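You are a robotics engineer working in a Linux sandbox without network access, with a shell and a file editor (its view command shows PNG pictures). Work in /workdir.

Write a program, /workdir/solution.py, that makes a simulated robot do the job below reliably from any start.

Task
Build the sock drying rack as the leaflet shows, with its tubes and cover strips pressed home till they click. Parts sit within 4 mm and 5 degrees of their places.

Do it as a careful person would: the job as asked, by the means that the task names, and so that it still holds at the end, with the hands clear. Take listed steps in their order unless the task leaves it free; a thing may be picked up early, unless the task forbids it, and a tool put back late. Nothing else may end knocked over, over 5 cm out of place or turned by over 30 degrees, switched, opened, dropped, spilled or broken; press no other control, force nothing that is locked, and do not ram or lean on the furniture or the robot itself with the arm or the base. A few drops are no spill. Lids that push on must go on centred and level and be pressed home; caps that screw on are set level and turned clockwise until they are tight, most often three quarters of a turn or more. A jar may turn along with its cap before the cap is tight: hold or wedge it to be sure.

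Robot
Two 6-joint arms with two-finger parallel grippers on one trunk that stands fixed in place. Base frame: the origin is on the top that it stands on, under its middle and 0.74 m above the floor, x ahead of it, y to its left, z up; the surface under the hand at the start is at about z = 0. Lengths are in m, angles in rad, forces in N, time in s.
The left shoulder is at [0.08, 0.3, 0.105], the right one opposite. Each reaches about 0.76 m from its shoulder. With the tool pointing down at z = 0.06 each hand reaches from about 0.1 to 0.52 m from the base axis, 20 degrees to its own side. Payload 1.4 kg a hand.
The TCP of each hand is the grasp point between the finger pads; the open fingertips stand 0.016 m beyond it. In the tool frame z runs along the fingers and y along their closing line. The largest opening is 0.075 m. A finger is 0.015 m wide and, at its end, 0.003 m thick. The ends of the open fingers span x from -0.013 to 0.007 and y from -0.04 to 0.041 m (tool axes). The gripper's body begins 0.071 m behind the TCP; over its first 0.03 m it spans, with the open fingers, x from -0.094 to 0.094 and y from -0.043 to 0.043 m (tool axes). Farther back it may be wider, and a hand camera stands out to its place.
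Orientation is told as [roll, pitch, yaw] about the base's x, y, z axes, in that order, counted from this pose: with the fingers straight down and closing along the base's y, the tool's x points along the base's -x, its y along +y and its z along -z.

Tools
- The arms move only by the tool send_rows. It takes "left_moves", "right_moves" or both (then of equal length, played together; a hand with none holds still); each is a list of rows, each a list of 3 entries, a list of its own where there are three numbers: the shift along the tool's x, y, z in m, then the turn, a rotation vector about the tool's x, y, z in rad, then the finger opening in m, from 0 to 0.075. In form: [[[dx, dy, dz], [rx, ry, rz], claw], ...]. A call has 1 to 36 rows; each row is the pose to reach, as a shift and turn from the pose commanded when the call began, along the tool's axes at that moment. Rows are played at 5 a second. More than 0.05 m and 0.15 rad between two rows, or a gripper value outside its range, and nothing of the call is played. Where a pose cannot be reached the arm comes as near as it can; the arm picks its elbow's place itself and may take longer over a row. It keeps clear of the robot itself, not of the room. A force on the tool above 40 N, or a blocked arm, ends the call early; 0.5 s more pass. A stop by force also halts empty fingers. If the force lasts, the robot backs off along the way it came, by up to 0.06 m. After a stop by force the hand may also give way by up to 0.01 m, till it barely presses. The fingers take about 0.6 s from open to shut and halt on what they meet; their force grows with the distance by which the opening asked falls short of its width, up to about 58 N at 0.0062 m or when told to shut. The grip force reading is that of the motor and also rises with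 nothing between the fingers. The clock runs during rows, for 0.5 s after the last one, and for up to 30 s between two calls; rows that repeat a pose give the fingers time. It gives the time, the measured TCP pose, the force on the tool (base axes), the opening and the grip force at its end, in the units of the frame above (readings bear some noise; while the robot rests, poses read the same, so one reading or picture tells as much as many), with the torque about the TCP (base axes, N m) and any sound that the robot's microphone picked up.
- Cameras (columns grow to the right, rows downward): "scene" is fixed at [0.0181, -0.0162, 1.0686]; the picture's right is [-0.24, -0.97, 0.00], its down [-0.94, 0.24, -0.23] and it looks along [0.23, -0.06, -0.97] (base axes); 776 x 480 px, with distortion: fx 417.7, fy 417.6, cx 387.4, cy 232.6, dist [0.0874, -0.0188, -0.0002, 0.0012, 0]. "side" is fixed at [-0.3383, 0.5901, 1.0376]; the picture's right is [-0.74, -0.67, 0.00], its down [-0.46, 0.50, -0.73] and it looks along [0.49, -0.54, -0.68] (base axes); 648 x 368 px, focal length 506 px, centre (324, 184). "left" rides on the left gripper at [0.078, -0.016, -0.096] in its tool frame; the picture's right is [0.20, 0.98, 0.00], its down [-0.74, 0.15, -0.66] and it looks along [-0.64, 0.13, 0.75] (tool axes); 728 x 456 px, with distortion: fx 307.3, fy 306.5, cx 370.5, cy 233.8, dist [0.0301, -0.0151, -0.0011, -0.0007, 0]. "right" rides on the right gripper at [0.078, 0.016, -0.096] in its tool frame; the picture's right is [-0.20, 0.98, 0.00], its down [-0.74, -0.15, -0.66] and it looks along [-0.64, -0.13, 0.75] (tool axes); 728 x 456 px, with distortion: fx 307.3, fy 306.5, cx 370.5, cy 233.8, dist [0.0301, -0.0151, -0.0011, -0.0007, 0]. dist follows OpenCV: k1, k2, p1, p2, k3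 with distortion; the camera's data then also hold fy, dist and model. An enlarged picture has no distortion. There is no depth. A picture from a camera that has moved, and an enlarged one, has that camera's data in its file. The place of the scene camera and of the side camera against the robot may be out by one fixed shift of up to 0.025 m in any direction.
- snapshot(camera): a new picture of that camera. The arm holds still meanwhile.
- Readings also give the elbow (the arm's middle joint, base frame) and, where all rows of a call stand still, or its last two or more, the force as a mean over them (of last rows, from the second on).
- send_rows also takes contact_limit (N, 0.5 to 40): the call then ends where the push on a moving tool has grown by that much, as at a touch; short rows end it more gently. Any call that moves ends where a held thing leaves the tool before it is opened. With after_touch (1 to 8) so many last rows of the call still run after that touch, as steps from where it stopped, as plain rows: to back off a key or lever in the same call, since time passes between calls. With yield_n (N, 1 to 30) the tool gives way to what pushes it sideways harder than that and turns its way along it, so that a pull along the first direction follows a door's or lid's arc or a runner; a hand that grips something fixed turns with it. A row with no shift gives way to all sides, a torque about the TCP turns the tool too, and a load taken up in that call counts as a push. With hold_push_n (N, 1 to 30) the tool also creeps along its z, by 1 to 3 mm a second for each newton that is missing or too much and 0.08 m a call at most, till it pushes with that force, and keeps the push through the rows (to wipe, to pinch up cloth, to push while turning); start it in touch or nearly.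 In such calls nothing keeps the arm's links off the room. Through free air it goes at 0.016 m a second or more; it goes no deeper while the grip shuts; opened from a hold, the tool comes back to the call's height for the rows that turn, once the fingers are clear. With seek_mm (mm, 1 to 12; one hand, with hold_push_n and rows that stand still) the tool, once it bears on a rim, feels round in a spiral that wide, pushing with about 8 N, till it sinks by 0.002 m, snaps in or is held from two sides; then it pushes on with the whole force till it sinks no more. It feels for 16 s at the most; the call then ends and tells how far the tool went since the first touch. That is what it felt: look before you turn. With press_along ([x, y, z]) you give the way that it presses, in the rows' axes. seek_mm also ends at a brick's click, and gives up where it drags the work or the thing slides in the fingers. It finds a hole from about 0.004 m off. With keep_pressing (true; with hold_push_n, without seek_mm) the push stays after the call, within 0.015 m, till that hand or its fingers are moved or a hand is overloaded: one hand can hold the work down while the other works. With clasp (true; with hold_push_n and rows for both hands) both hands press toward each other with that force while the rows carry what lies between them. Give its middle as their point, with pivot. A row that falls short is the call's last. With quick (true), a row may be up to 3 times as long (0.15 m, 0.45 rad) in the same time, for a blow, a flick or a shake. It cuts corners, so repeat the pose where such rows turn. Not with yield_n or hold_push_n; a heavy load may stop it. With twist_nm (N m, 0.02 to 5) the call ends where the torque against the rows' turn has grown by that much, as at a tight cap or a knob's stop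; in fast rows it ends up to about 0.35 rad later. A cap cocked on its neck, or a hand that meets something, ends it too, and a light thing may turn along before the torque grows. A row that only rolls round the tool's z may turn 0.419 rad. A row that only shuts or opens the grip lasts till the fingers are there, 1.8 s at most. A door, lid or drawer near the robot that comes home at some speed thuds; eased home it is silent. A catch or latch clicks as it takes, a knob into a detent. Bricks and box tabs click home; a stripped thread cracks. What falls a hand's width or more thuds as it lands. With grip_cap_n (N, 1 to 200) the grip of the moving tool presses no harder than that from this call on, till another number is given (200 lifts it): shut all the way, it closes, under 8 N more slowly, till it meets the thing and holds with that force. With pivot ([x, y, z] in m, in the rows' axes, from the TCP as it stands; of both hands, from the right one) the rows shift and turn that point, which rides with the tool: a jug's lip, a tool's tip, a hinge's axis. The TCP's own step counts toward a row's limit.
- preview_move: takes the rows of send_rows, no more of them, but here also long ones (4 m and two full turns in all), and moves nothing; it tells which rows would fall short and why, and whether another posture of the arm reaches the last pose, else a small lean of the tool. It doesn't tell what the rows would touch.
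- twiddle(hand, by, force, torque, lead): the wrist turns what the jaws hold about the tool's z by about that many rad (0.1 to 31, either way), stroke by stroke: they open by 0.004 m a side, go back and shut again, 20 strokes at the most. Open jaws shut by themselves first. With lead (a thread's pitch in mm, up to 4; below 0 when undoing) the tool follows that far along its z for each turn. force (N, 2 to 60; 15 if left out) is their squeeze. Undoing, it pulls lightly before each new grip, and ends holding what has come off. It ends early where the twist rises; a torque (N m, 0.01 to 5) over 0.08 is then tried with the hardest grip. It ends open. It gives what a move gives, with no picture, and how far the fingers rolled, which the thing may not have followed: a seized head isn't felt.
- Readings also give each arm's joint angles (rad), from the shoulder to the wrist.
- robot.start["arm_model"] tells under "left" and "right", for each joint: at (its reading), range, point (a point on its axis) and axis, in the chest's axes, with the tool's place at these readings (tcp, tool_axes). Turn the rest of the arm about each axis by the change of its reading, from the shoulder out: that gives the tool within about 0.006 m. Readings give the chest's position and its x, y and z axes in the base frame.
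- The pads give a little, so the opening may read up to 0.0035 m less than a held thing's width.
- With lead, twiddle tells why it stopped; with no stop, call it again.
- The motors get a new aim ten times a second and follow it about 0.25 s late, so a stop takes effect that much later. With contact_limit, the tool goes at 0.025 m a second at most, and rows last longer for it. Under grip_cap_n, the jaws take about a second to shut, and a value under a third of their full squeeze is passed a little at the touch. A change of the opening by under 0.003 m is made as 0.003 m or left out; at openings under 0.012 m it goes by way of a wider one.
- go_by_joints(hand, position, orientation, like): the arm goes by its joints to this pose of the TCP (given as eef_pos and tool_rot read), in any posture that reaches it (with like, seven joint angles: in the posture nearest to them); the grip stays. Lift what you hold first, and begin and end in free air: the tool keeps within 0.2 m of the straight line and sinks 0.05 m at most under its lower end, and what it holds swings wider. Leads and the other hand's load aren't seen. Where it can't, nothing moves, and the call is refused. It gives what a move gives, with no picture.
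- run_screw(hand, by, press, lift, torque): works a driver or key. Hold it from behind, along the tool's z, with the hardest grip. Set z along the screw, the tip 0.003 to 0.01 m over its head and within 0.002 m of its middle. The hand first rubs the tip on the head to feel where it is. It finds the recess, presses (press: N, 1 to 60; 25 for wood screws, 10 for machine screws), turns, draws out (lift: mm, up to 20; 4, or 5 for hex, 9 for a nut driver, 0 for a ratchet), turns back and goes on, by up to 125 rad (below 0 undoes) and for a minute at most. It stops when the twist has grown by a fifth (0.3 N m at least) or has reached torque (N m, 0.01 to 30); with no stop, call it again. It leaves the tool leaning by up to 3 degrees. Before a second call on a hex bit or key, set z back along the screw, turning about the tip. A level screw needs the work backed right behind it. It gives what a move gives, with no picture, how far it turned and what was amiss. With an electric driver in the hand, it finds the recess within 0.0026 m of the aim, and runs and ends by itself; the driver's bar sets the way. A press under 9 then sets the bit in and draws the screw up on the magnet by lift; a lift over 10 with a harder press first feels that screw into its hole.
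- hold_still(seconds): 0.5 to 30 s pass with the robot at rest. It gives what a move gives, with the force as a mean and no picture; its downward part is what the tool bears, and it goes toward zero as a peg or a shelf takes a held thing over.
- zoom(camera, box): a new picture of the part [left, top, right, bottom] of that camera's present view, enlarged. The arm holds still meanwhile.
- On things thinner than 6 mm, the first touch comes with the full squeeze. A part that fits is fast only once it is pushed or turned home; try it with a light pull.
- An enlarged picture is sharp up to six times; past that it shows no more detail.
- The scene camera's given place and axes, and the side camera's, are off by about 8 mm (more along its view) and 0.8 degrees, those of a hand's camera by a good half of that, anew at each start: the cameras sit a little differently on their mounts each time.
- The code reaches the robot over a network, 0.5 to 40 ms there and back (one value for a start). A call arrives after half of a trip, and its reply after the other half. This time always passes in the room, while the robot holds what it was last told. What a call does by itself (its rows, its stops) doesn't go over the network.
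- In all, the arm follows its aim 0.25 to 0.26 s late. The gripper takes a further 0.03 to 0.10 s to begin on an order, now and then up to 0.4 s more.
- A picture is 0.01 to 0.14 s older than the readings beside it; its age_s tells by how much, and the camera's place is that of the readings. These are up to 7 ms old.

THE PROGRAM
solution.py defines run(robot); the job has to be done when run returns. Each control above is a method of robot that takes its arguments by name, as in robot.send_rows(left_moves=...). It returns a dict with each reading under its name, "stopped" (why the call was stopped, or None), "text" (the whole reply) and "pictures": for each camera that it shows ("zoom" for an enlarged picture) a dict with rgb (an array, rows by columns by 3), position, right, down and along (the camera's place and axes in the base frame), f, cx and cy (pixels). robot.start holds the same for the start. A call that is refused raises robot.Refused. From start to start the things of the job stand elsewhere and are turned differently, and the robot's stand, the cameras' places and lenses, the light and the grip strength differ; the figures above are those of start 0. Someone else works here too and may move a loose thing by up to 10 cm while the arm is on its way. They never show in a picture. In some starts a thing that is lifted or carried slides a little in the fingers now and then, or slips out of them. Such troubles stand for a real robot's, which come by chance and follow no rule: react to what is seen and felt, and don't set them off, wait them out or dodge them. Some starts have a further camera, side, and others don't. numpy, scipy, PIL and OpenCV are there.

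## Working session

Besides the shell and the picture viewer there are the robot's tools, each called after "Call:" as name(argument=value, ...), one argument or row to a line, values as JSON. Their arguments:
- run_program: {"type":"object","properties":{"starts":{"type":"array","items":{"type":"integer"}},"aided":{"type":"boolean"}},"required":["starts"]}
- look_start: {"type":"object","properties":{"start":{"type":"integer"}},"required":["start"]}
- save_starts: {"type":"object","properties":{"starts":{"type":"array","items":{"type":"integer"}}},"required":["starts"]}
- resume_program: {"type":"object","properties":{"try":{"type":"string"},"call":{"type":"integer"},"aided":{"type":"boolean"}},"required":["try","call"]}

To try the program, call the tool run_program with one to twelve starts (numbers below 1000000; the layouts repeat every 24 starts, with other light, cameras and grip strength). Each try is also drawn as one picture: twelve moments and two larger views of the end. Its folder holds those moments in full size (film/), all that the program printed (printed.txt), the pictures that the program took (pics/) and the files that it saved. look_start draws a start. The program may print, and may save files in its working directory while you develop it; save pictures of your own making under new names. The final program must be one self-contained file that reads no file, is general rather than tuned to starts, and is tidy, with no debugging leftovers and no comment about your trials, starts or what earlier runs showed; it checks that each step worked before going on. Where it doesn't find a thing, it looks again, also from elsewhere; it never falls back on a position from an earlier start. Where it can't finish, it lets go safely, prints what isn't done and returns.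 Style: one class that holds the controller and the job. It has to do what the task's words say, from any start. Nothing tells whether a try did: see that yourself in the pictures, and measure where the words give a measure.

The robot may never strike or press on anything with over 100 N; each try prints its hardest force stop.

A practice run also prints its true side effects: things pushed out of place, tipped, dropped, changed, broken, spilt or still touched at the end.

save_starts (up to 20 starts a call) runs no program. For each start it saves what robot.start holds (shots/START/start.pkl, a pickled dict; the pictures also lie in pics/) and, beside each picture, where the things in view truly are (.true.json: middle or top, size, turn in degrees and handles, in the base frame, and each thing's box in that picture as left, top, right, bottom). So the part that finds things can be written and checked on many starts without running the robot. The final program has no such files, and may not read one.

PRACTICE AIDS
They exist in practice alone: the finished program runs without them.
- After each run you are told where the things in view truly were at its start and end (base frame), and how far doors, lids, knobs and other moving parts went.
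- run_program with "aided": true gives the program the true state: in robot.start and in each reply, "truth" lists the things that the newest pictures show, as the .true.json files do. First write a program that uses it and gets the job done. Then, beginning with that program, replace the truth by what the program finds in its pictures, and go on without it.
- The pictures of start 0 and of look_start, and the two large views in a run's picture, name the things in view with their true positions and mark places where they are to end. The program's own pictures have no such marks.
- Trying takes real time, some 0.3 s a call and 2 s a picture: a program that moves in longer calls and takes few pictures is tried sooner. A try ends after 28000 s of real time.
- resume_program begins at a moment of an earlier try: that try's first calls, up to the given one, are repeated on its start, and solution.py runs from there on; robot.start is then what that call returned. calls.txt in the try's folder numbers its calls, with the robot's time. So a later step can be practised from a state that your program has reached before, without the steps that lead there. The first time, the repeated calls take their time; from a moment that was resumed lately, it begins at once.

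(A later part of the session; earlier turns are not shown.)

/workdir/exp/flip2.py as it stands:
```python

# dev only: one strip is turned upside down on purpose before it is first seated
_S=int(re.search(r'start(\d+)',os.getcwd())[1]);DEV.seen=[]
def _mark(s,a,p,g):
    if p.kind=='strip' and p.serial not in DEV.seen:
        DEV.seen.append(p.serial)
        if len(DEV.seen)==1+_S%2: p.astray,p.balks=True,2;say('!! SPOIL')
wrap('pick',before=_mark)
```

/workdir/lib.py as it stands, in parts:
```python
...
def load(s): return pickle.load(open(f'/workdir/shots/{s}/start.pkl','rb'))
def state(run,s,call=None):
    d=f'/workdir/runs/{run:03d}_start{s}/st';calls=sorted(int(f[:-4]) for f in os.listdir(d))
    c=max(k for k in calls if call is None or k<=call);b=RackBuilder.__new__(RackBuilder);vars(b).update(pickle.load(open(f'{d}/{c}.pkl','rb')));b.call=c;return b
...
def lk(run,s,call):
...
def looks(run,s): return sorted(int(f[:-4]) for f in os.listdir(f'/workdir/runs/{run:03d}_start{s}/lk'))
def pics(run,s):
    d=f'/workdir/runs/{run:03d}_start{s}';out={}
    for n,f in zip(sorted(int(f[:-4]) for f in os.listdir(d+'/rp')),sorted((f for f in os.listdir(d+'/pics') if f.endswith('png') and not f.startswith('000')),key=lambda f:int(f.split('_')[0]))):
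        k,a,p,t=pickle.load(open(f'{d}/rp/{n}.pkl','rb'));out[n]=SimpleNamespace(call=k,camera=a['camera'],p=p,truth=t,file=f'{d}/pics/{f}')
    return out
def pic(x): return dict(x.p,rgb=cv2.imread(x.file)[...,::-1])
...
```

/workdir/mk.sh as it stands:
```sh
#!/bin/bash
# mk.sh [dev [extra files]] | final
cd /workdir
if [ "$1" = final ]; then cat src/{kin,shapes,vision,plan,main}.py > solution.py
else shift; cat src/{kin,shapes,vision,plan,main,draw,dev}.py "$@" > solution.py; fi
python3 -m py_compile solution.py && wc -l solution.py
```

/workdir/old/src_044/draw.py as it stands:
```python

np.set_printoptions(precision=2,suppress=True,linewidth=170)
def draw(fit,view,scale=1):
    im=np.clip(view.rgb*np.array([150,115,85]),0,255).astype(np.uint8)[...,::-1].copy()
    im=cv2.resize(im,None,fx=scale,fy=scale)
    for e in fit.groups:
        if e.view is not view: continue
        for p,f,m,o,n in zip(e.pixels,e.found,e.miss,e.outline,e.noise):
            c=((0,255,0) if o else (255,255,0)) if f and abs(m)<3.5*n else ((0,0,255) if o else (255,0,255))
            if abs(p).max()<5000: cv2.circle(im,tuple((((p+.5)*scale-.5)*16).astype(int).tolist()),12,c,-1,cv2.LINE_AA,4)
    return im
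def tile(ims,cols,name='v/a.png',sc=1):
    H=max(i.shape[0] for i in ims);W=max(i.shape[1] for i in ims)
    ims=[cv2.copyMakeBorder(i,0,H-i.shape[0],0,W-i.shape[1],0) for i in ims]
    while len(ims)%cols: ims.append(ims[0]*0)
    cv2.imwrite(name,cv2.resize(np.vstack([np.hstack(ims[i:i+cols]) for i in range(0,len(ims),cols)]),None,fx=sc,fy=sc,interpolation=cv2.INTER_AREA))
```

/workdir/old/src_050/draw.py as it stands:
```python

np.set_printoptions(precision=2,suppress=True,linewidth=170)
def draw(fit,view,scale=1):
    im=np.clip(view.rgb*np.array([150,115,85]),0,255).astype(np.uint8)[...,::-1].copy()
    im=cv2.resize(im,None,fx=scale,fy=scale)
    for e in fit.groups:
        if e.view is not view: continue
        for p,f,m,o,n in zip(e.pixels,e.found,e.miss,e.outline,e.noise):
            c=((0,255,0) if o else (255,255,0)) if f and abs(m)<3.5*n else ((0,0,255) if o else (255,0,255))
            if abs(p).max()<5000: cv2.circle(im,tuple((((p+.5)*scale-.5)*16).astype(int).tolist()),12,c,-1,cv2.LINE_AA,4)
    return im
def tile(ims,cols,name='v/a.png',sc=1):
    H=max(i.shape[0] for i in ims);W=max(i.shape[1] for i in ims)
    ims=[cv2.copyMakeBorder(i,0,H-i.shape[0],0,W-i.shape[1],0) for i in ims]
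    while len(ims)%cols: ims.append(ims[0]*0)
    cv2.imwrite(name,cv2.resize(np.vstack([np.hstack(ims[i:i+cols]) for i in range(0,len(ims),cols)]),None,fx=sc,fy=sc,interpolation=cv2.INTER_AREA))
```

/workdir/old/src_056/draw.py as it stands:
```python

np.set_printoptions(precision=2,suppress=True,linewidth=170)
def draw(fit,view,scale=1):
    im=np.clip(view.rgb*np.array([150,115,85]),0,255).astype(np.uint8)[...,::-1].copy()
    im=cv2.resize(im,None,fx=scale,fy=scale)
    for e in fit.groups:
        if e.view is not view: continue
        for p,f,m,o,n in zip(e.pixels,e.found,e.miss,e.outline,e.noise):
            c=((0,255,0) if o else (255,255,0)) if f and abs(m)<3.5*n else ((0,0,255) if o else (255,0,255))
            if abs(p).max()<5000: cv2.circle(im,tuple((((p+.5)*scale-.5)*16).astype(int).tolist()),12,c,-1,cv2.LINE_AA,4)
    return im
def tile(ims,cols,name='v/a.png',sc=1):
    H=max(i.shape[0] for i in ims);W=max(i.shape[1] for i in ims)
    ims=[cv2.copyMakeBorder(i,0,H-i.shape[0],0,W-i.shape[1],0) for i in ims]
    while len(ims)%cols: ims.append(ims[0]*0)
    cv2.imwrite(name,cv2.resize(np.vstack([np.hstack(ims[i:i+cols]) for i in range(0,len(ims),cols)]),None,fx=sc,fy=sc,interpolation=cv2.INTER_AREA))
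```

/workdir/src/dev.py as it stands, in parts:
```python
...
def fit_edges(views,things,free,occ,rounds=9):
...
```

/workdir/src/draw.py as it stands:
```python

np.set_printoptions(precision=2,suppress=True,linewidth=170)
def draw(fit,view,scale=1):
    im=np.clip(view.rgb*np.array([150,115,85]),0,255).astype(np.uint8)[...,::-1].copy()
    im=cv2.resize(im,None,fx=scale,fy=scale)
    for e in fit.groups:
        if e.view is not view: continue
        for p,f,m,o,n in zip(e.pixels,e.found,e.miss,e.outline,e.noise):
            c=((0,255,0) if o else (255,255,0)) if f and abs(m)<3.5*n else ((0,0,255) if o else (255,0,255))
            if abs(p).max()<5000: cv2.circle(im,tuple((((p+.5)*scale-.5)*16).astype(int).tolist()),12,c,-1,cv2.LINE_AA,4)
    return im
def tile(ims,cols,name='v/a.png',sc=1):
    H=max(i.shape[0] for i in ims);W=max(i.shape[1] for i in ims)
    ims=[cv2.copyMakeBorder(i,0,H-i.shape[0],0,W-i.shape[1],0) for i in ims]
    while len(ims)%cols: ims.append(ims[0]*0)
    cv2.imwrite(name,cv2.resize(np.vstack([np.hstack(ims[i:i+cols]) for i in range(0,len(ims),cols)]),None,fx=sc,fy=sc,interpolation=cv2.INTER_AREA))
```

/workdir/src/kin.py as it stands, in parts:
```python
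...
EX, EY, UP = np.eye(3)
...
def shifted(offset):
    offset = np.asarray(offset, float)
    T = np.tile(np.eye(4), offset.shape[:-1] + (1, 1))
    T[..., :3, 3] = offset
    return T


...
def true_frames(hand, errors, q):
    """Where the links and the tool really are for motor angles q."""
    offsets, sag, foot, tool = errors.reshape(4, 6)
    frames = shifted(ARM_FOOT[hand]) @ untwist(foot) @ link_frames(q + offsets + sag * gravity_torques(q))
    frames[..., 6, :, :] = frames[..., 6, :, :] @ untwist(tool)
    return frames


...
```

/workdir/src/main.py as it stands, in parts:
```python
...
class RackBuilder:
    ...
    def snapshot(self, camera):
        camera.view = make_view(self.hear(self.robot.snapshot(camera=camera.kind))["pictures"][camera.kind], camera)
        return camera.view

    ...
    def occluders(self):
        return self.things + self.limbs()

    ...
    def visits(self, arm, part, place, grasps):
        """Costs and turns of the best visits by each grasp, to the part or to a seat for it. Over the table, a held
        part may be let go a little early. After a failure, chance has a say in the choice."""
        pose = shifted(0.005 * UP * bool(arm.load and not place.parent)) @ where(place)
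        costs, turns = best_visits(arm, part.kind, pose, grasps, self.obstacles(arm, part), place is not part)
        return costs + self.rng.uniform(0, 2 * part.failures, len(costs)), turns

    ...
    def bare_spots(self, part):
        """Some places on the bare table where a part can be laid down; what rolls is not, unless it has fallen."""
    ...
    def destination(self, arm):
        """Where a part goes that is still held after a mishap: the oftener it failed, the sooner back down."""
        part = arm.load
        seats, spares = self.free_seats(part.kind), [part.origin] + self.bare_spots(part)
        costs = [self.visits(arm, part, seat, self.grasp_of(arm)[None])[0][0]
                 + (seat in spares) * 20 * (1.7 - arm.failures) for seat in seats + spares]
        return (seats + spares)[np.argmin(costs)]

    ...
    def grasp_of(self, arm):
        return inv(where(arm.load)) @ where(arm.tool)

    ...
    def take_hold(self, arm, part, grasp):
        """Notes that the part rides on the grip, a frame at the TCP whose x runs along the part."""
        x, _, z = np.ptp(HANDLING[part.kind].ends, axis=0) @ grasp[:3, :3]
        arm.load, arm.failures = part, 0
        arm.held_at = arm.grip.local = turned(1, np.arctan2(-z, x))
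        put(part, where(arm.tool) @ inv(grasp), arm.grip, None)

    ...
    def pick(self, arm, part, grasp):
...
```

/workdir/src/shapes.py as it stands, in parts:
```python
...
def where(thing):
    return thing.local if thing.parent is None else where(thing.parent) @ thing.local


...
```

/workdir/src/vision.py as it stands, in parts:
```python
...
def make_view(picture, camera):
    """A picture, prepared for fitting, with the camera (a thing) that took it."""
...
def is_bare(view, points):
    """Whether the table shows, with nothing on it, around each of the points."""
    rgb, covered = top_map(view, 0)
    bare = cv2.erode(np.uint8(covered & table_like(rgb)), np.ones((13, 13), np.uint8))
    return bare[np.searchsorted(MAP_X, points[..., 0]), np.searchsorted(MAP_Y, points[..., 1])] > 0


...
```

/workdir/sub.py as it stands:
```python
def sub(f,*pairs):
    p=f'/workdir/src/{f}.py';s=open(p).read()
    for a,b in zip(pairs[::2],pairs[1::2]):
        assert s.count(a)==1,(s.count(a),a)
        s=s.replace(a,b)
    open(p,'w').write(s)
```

View /workdir/v/s2b.png

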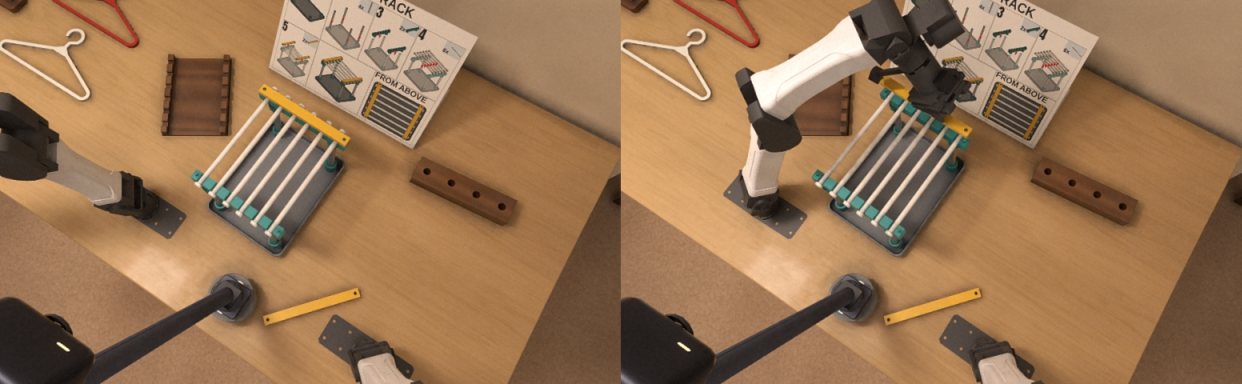

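```bash
cd /workdir && cat src/{kin,shapes,vision,plan,main,draw,dev}.py exp/flip2.py | diff - runs/056_start2/solution.py; grep -E "^\[(59[0-9]|60[0-9]|82[0-3]) " runs/056_start2/log.txt | cut -c1-250; grep -n "def top_map" -A18 src/vision.py; sed -n 818,826p runs/056_start2/calls.txt | cut -c1-200
```

```text
[590 1149s]   fit 133 left: holder 1.00/107 rail 0.92/81 rod 0.97/87 strip 1.00/98 | scene: base 0.93/86 holder 0.44/9 rail 0.95/165 rod 0.98/416 strip 0.98/163 tube 0.91/103
[590 1149s]       link [ 0.3 -0.7  1.7 -3.6  1.6  0.4] strip [ -1.3   1.4  -0.5 -12.2   0.1  -7.1]
[590 1149s]     strip true [292. -80. 476.] tilt 97 est-true [2.5 6.6 0.8]
[592 1152s] glide [ 1.5 -0.8  1.  -2.  -4.3  5. ] F [-1.7, 1.3, -1.7] gap 0.0547 trail [-1.1  2.1  0.9] [-0.7 -1.2  1.3]
[595 1156s] glide [ 0.   1.5 -1.3  4.9  2.7  1.3] F [2.1, -1.7, 1.3] gap 0.0191
[597 1166s] !! TURNED to left gap 0.0191 grasp [80.9 -0.  15.9]
[597 1166s] ==== PLACE strip [-0.  0. 39.] [153.5  75.5 189. ]
[597 1166s] !! TROUBLE RuntimeError: the place is out of reach IN ['assemble', 'advance', 'place', 'best_turn']
[601 1169s]   fit 134 scene: base 0.89/140 holder 0.80/121 rail 0.97/321 rod 0.99/536 strip 0.95/412 tube 0.88/112
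[601 1169s]       base [ 0.   0.2  0.  -0.9  0.1  0.1]
[602 1169s]   fit 135 scene: base 0.96/141 rail 0.94/269 rod 0.98/524 tube 0.89/121
[602 1169s] misplaced inspect rod [ 1.9 -1.4  0.4  1.9 -0.7  1. ]
[602 1169s] misplaced inspect rod [ 1.5 -1.1  0.   1.5 -0.8  0.9]
[602 1169s] misplaced inspect rod [ 1.8 -0.5  0.   1.8 -0.5  0.8]
[602 1169s] misplaced inspect rod [ 1.9 -1.   0.3  1.9 -0.6  1. ]
[602 1169s] misplaced inspect rod [1.7 0.3 0.1 1.7 0.2 0.6]
[602 1169s] ==== PLACE strip [ 206.1 -100.     0. ] [ 206.1 -100.     0. ]
[602 1169s] turn [0. 0. 0.] q [-153.   53.  155.  101.    5.  170.] guard [29.5]
[608 1196s] watcher True [ 196.8 -442.   194.4] [-0.5 -0.5  2.2  1.3 -0.5 -1.8]
[820 1670s] glide [-1.9 -1.2  0.9  1.9  0.5 -3. ] F [0.2, 2.5, 2.4] gap 0.0191
[822 1679s] !! TURNED to right gap 0.019 grasp [40. -0. 16.]
[822 1679s] ==== PLACE strip [-0.  0. 39.] [153.5  75.5 189. ]
[822 1679s] !! TROUBLE RuntimeError: the place is out of reach IN ['assemble', 'advance', 'place', 'best_turn']
278:def top_map(view, height, screens=()):
279-    """The picture as seen from straight above on a level plane, and which cells it shows past the screens."""
280-    x, y = np.meshgrid(MAP_X, MAP_Y, indexing="ij")
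281-    pixels, depth = project(view, np.stack([x, y, np.full_like(x, height)], -1))
282-    return colours_at(view, pixels), in_picture(view, pixels, depth) & (depths_at(view, screens)(pixels) > depth + 0.1)
283-
284-
285-def table_like(rgb):
286-    return (np.abs(np.diff(np.log(rgb), axis=2)).max(2) < 0.14) & (rgb[..., 1] > 0.4)
287-
288-
289-def is_bare(view, points):
290-    """Whether the table shows, with nothing on it, around each of the points."""
291-    rgb, covered = top_map(view, 0)
292-    bare = cv2.erode(np.uint8(covered & table_like(rgb)), np.ones((13, 13), np.uint8))
293-    return bare[np.searchsorted(MAP_X, points[..., 0]), np.searchsorted(MAP_Y, points[..., 1])] > 0
294-
295-
296-def match_bars(view, screens, colour, height, length, width, rows=(0,)):
818 1666.4 s send_rows
819 1667.5 s send_rows
820 1669.5 s send_rows
821 1674.9 s send_rows
822 1678.9 s send_rows
823 1680.5 s hold_still
824 1680.5 s snapshot
825 1680.7 s zoom
826 1682.5 s hold_still
```

```bash
cd /workdir && cat > t61.py <<'E'
from lib import *
print([c for c in looks(56,2) if c>780])
b=lk(56,2,811);c=state(56,2,825);P=pics(56,2)
print(b.scene.view.size,b.scene.view.f if hasattr(b.scene.view,'f') else None, vars(b.scene.view).keys())
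for s in (b,c):
    part=s.part;print(part.kind,part.astray,part.failures,part.balks,[(a.hand,a.load and a.load.kind,a.failures,a.q.round(2)) for a in s.arms],[t.kind for t in s.things if t.parent is None], where(part.origin)[:3,3])
E
python3 t61.py; grep -n "def make_view" -A22 src/vision.py
```

```text
[792, 804, 811]
[776 480] None dict_keys(['camera', 'rgb', 'size', 'centre', 'focal', 'lens'])
strip True 3 2 [('left', 'strip', 0, array([-0.36, -0.33,  1.63,  0.44,  0.73, -1.4 ])), ('right', None, 3, array([ 0.79, -0.64,  2.16, -0.11, -0.74, -1.41]))] ['base', 'strip', 'rest', 'holder', 'leaflet'] [0.38 0.07 0.19]
strip True 4 0 [('left', None, 1, array([ 2.29,  0.12,  0.98,  1.37,  0.02, -0.01])), ('right', 'strip', 1, array([ 0.81, -0.64,  2.16, -0.11, -0.71, -1.41]))] ['base', 'strip', 'rest', 'holder', 'leaflet'] [0.38 0.07 0.19]
39:def make_view(picture, camera):
40-    """A picture, prepared for fitting, with the camera (a thing) that took it."""
41-    rgb = cv2.GaussianBlur(picture["rgb"].astype(np.float32), (0, 0), 0.8)
42-    return SimpleNamespace(camera=camera, rgb=(rgb + 8) / (np.float32(camera.table) + 8),
43-                           size=np.array(rgb.shape[1::-1]), centre=np.array([picture["cx"], picture["cy"]]),
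44-                           focal=np.array([picture["f"], picture.get("fy", picture["f"])]),
45-                           lens=np.asarray(picture.get("dist", np.zeros(5)), float))
46-
47-
48-def changes(view, former):
49-    """A fixed camera's view with what differs from a former one painted grey, and the rest like the bare table."""
50-    changed = ramp(np.linalg.norm(np.log(view.rgb / former.rgb), axis=2, keepdims=True), 0.05, 0.3)
51-    return SimpleNamespace(**{**vars(view), "rgb": 1 + changed * np.float32((-0.2, 0, 0.2))})
52-
53-
54-def project(view, points):
55-    """Pixels and depths of world points."""
56-    local = apply(inv(where(view.camera)), points)
57-    depth = local[..., 2]
58-    x, y = np.moveaxis(local[..., :2], -1, 0) / np.maximum(depth, 1e-3)
59-    k1, k2, p1, p2, k3 = view.lens
60-    r2 = np.minimum(x * x + y * y, 2.5)
61-    gain = 1 + r2 * (k1 + r2 * (k2 + r2 * k3)) + 2 * np.clip(p1 * y + p2 * x, -0.01, 0.01)
```

```bash
cd /workdir && cat > t61.py <<'E'
from lib import *
b=lk(56,2,811);c=state(56,2,825);P=pics(56,2)
c.scene.view=make_view(pic(P[802]),c.scene);arm=c.arms[1];arm.failures=0;c.part.failures=3
res=[]
for k in range(60):
    c.rng=np.random.default_rng(k);d=c.destination(arm);res.append(bool(d.parent))
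print(sum(res),'of',len(res))
c.rng=b.rng;print([where(c.destination(arm))[:3,3].round(2) for _ in range(3)])
print(where(b.scene)-where(c.scene), b.scene.table,c.scene.table)
E
python3 t61.py; sed -n 795,812p runs/056_start2/calls.txt | cut -c1-100; grep -E "^\[(80[0-9]|81[0-9]) " runs/056_start2/log.txt | cut -c1-250
```

```text
0 of 60
[array([ 0.26, -0.39,  0.01]), array([ 0.38, -0.23,  0.  ]), array([ 0.4 , -0.36,  0.  ])]
[[0. 0. 0. 0.]
 [0. 0. 0. 0.]
 [0. 0. 0. 0.]
 [0. 0. 0. 0.]] [176. 132.  94.] [176. 132.  94.]
795 1628.3 s send_rows
796 1629.3 s send_rows
797 1630.2 s send_rows
798 1631.2 s send_rows
799 1632.8 s send_rows
800 1634.6 s send_rows
801 1635.7 s send_rows
802 1635.8 s snapshot
803 1635.9 s zoom
804 1642.8 s send_rows
805 1642.8 s snapshot
806 1642.8 s zoom
807 1644.2 s go_by_joints
808 1649.0 s send_rows
809 1653.1 s send_rows
810 1656.0 s send_rows
811 1660.2 s send_rows
812 1660.2 s snapshot
[800 1635s] glide [-0.1  0.8  1.7 -2.7 -1.8 -0.7] F [-5.0, 2.3, -5.5] gap 0.0187
[802 1636s]   fit 166 scene: base 0.93/138 holder 0.81/121 rail 0.97/290 rod 1.00/460 strip 0.99/305 tube 0.84/111
[802 1636s]       base [ 0.   0.2  0.  -0.9  0.1 -0.2]
[803 1636s]   fit 167 scene: base 0.95/141 rail 0.96/245 rod 0.99/446 tube 0.89/120
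[803 1636s] misplaced inspect rod [ 1.9 -1.4  0.3  1.9 -0.7  1. ]
[803 1636s] misplaced inspect rod [ 1.7 -0.5  0.   1.7 -1.   1. ]
[803 1636s] misplaced inspect rod [ 1.5 -0.5 -0.   1.5 -0.7  0.8]
[803 1636s] misplaced inspect rod [ 1.6 -1.1  0.2  1.7 -0.8  1.1]
[803 1636s] misplaced inspect rod [1.5 0.2 0.  1.5 0.  0.7]
[803 1636s] !! TURN left
[806 1643s]   fit 168 left: holder 0.99/82 rail 0.89/124 rod 0.93/126 strip 0.97/78 tube 0.30/10 | scene: base 0.96/64 rail 0.95/112 rod 0.99/261 strip 0.98/162 tube 0.91/89
[806 1643s]       link [ 0.7 -1.1  1.8 -4.1  2.4  0.7] grip [ -0.1   0.6   0.3 -15.4  -0.2  -0.8]
[806 1643s]     strip true [271.  43. 430.] tilt 98 est-true [1.6 6.7 1.7]
[811 1660s] settle [-2.9 -1.8  2.5  2.2 -7.1  3.9]
[813 1660s]   fit 169 right: rail 0.00/5 strip 1.00/94 | scene: base 0.86/31 rail 0.96/112 rod 0.96/220 strip 0.93/162 tube 0.94/72
[813 1660s]       link [ 2.6  0.4 -3.5  0.6  7.3  2.2] strip [ 0.4  1.8  0.5  0.3 -0.6 -1.3]
[813 1660s]     strip true [271.  43. 430.] tilt 98 est-true [ 2.1  7.8 -0.8]
[817 1665s] glide [ 0.7  0.7  5.3 10.8 -9.  -3.2] F [0.5, -0.6, -1.4] gap 0.055 trail [2.9 6.2 1.4] [2.1 2.5 1.6] [ 0.5 -5.1  1.6] [ 0.3 -5.2  1.5]
```

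```bash
cd /workdir && cat > t61.py <<'E'
from lib import *
b=lk(56,2,811);c=state(56,2,825);P=pics(56,2)
b.scene.view=make_view(pic(P[802]),b.scene)
giver,taker=b.arms;part=b.part
for a,o in zip(b.arms,c.arms):
    a.q=o.q
    F=true_frames(a.hand,a.errors,a.q)
    for i,l in a.links.items(): l.local=F[i]
b.take_hold(taker,part,c.grasp_of(c.arms[1]));giver.load=None
for k in range(3):
    S=b.bare_spots(part);print(len(S),[round(float(b.visits(taker,part,s,b.grasp_of(taker)[None])[0][0]),1) for s in S],where(b.destination(taker))[:3,3].round(2))
E
python3 t61.py; grep -E "^(81[4-9]|82[0-3]) " runs/056_start2/joints.txt | cut -c1-330; cat runs/056_start2/printed.txt
```

```text
9 [inf, inf, inf, inf, inf, inf, inf, inf, 5.4] [ 0.37 -0.19  0.  ]
10 [inf, inf, inf, 0.5, 1.6, 3.5, 3.7, 5.0, 4.4, 11.6] [ 0.38 -0.33  0.  ]
10 [4.3, 1.5, inf, 9.9, inf, inf, 10.3, 6.5, inf, inf] [ 0.32 -0.35  0.  ]
814 right turn_over/seize/glide - 0.7859 -0.6437 2.1573 -0.1122 -0.7375 -1.411 0.9536 -0.4444 2.0295 -0.1893 -0.563 -1.4537 0.0005 -0.0016 0.0032 0.006 -0.0011 -0.0023 0.9462 -0.4565 2.0629 -0.1696 -0.5788 -1.4429
815 right turn_over/seize/glide - 0.9462 -0.4565 2.0629 -0.1696 -0.5788 -1.4429 0.9534 -0.4505 2.0214 -0.1843 -0.5673 -1.4522 0.0005 -0.0016 0.0032 0.006 -0.0011 -0.0023 0.9468 -0.4563 2.0569 -0.1734 -0.5787 -1.4425
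816 right turn_over/seize/glide - 0.9468 -0.4563 2.0569 -0.1734 -0.5787 -1.4425 0.9528 -0.4567 2.0181 -0.1762 -0.5717 -1.4509 0.0005 -0.0016 0.0032 0.006 -0.0011 -0.0023 0.9468 -0.4566 2.0402 -0.171 -0.5803 -1.4432
817 right turn_over/seize/glide - 0.9468 -0.4566 2.0402 -0.171 -0.5803 -1.4432 0.9522 -0.4627 2.0281 -0.1701 -0.5748 -1.4492 0.0005 -0.0016 0.0032 0.006 -0.0011 -0.0023 0.9473 -0.4572 2.0401 -0.1702 -0.5798 -1.4433
818 right advance/turn_over/seize - 0.9473 -0.4572 2.0401 -0.1702 -0.5798 -1.4433 0.9468 -0.4556 2.0369 -0.1762 -0.5787 -1.441 0.0005 -0.0016 0.0032 0.006 -0.0011 -0.0023 0.9438 -0.4561 2.0402 -0.1572 -0.5819 -1.444
819 left assemble/advance/turn_over - -0.3644 -0.3313 1.6388 0.427 0.7301 -1.4148 -0.3644 -0.3353 1.6338 0.426 0.7291 -1.4148 0.0 0.004 0.005 0.001 0.001 0.0 -0.3646 -0.3298 1.6364 0.4304 0.7296 -1.4131
820 right advance/turn_over/glide strip 0.9438 -0.4562 2.0407 -0.1576 -0.5819 -1.444 0.7933 -0.644 2.1704 -0.105 -0.7436 -1.3953 0.0005 -0.0016 0.0032 0.006 -0.0011 -0.0023 0.8079 -0.6359 2.1543 -0.1122 -0.7154 -1.4128
822 left turn_over/park/travel - -0.3644 -0.3307 1.6389 0.4263 0.73 -1.4148 2.3 0.146 0.945 1.399 -0.001 0.0 0.0 0.004 0.005 0.001 0.001 0.0 2.295 0.1193 0.9836 1.3643 0.0187 -0.0141
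the place is out of reach
the strip does not click
the strip does not click
the place is out of reach
the place is out of reach
the place is out of reach
the place is out of reach
the place is out of reach
Not done: strip, strip
real 2469 cpu 117 {'send_rows': (490, 1926), 'snapshotscene': (26, 33), 'zoomscene': (131, 151), 'snapshotleft': (62, 71), 'snapshotright': (50, 61), 'zoomleft': (29, 29), 'zoomright': (36, 39), 'hold_still': (6, 12), 'go_by_joints': (5, 5)}
```

```bash
cd /workdir && cat > /tmp/e.py <<'E'
from sub import sub
sub('main','''        self.outset = None  # the view from above before the work begins
''','''        self.outset = None  # the view from above before the work begins
        self.overview = None  # the latest one with both arms out of the way
''')
sub('main','''        glance = fit_edges([self.snapshot(self.scene)], self.things, [self.base], self.occluders(), 2)
''','''        glance = fit_edges([self.snapshot(self.scene)], self.things, [self.base], self.occluders(), 2)
        if not any(arm.load for arm in self.arms):
            self.overview = self.scene.view
''')
sub('main','(0.48, 0.6, 0), (800, 3)))','(0.48, 0.6, 0), (4000, 3)))')
sub('main','is_bare(self.scene.view, beads)','is_bare(self.overview, beads)')
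sub('main','''    def pick(self, arm, part, grasp):
''','''    def pick(self, arm, part, grasp):
        if part.kind == "strip" and part.parent:
            grasp = shifted(0.003 * UP) @ grasp  # or the fingertips would pinch the rail under it too
''')
sub('dev','[SimpleNamespace(view=s.outset)]*bool(s.outset)','[SimpleNamespace(view=v) for v in(s.outset,s.overview) if v]')
sub('dev','b.outset=b.snapshot(b.scene);','b.outset=b.overview=b.snapshot(b.scene);')
E
PYTHONPATH=. python3 /tmp/e.py && diff -r src old/src_056; cat sub.py
```

```text
diff -r src/dev.py old/src_056/dev.py
89c89
<     cams=[s.scene]+[a.camera for a in s.arms]+[SimpleNamespace(view=v) for v in(s.outset,s.overview) if v];rgb=[c.view.rgb for c in cams]
---
>     cams=[s.scene]+[a.camera for a in s.arms]+[SimpleNamespace(view=s.outset)]*bool(s.outset);rgb=[c.view.rgb for c in cams]
100c100
<             b.outset=b.overview=b.snapshot(b.scene);b.assemble()
---
>             b.outset=b.snapshot(b.scene);b.assemble()
diff -r src/main.py old/src_056/main.py
113d112
<         self.overview = None  # the latest one with both arms out of the way
362,363d360
<         if not any(arm.load for arm in self.arms):
<             self.overview = self.scene.view
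528c525
<         poses = shifted(self.rng.uniform((0.12, -0.6, 0), (0.48, 0.6, 0), (4000, 3)))
---
>         poses = shifted(self.rng.uniform((0.12, -0.6, 0), (0.48, 0.6, 0), (800, 3)))
535c532
<         poses = poses[free & on_top & is_bare(self.overview, beads).all(1)]
---
>         poses = poses[free & on_top & is_bare(self.scene.view, beads).all(1)]
613,614d609
<         if part.kind == "strip" and part.parent:
<             grasp = shifted(0.003 * UP) @ grasp  # or the fingertips would pinch the rail under it too
def sub(f,*pairs):
    p=f'/workdir/src/{f}.py';s=open(p).read()
    for a,b in zip(pairs[::2],pairs[1::2]):
        assert s.count(a)==1,(s.count(a),a)
        s=s.replace(a,b)
    open(p,'w').write(s)
```

```bash
cd /workdir && ./mk.sh dev exp/flip2.py
```

```text
2183 solution.py
```

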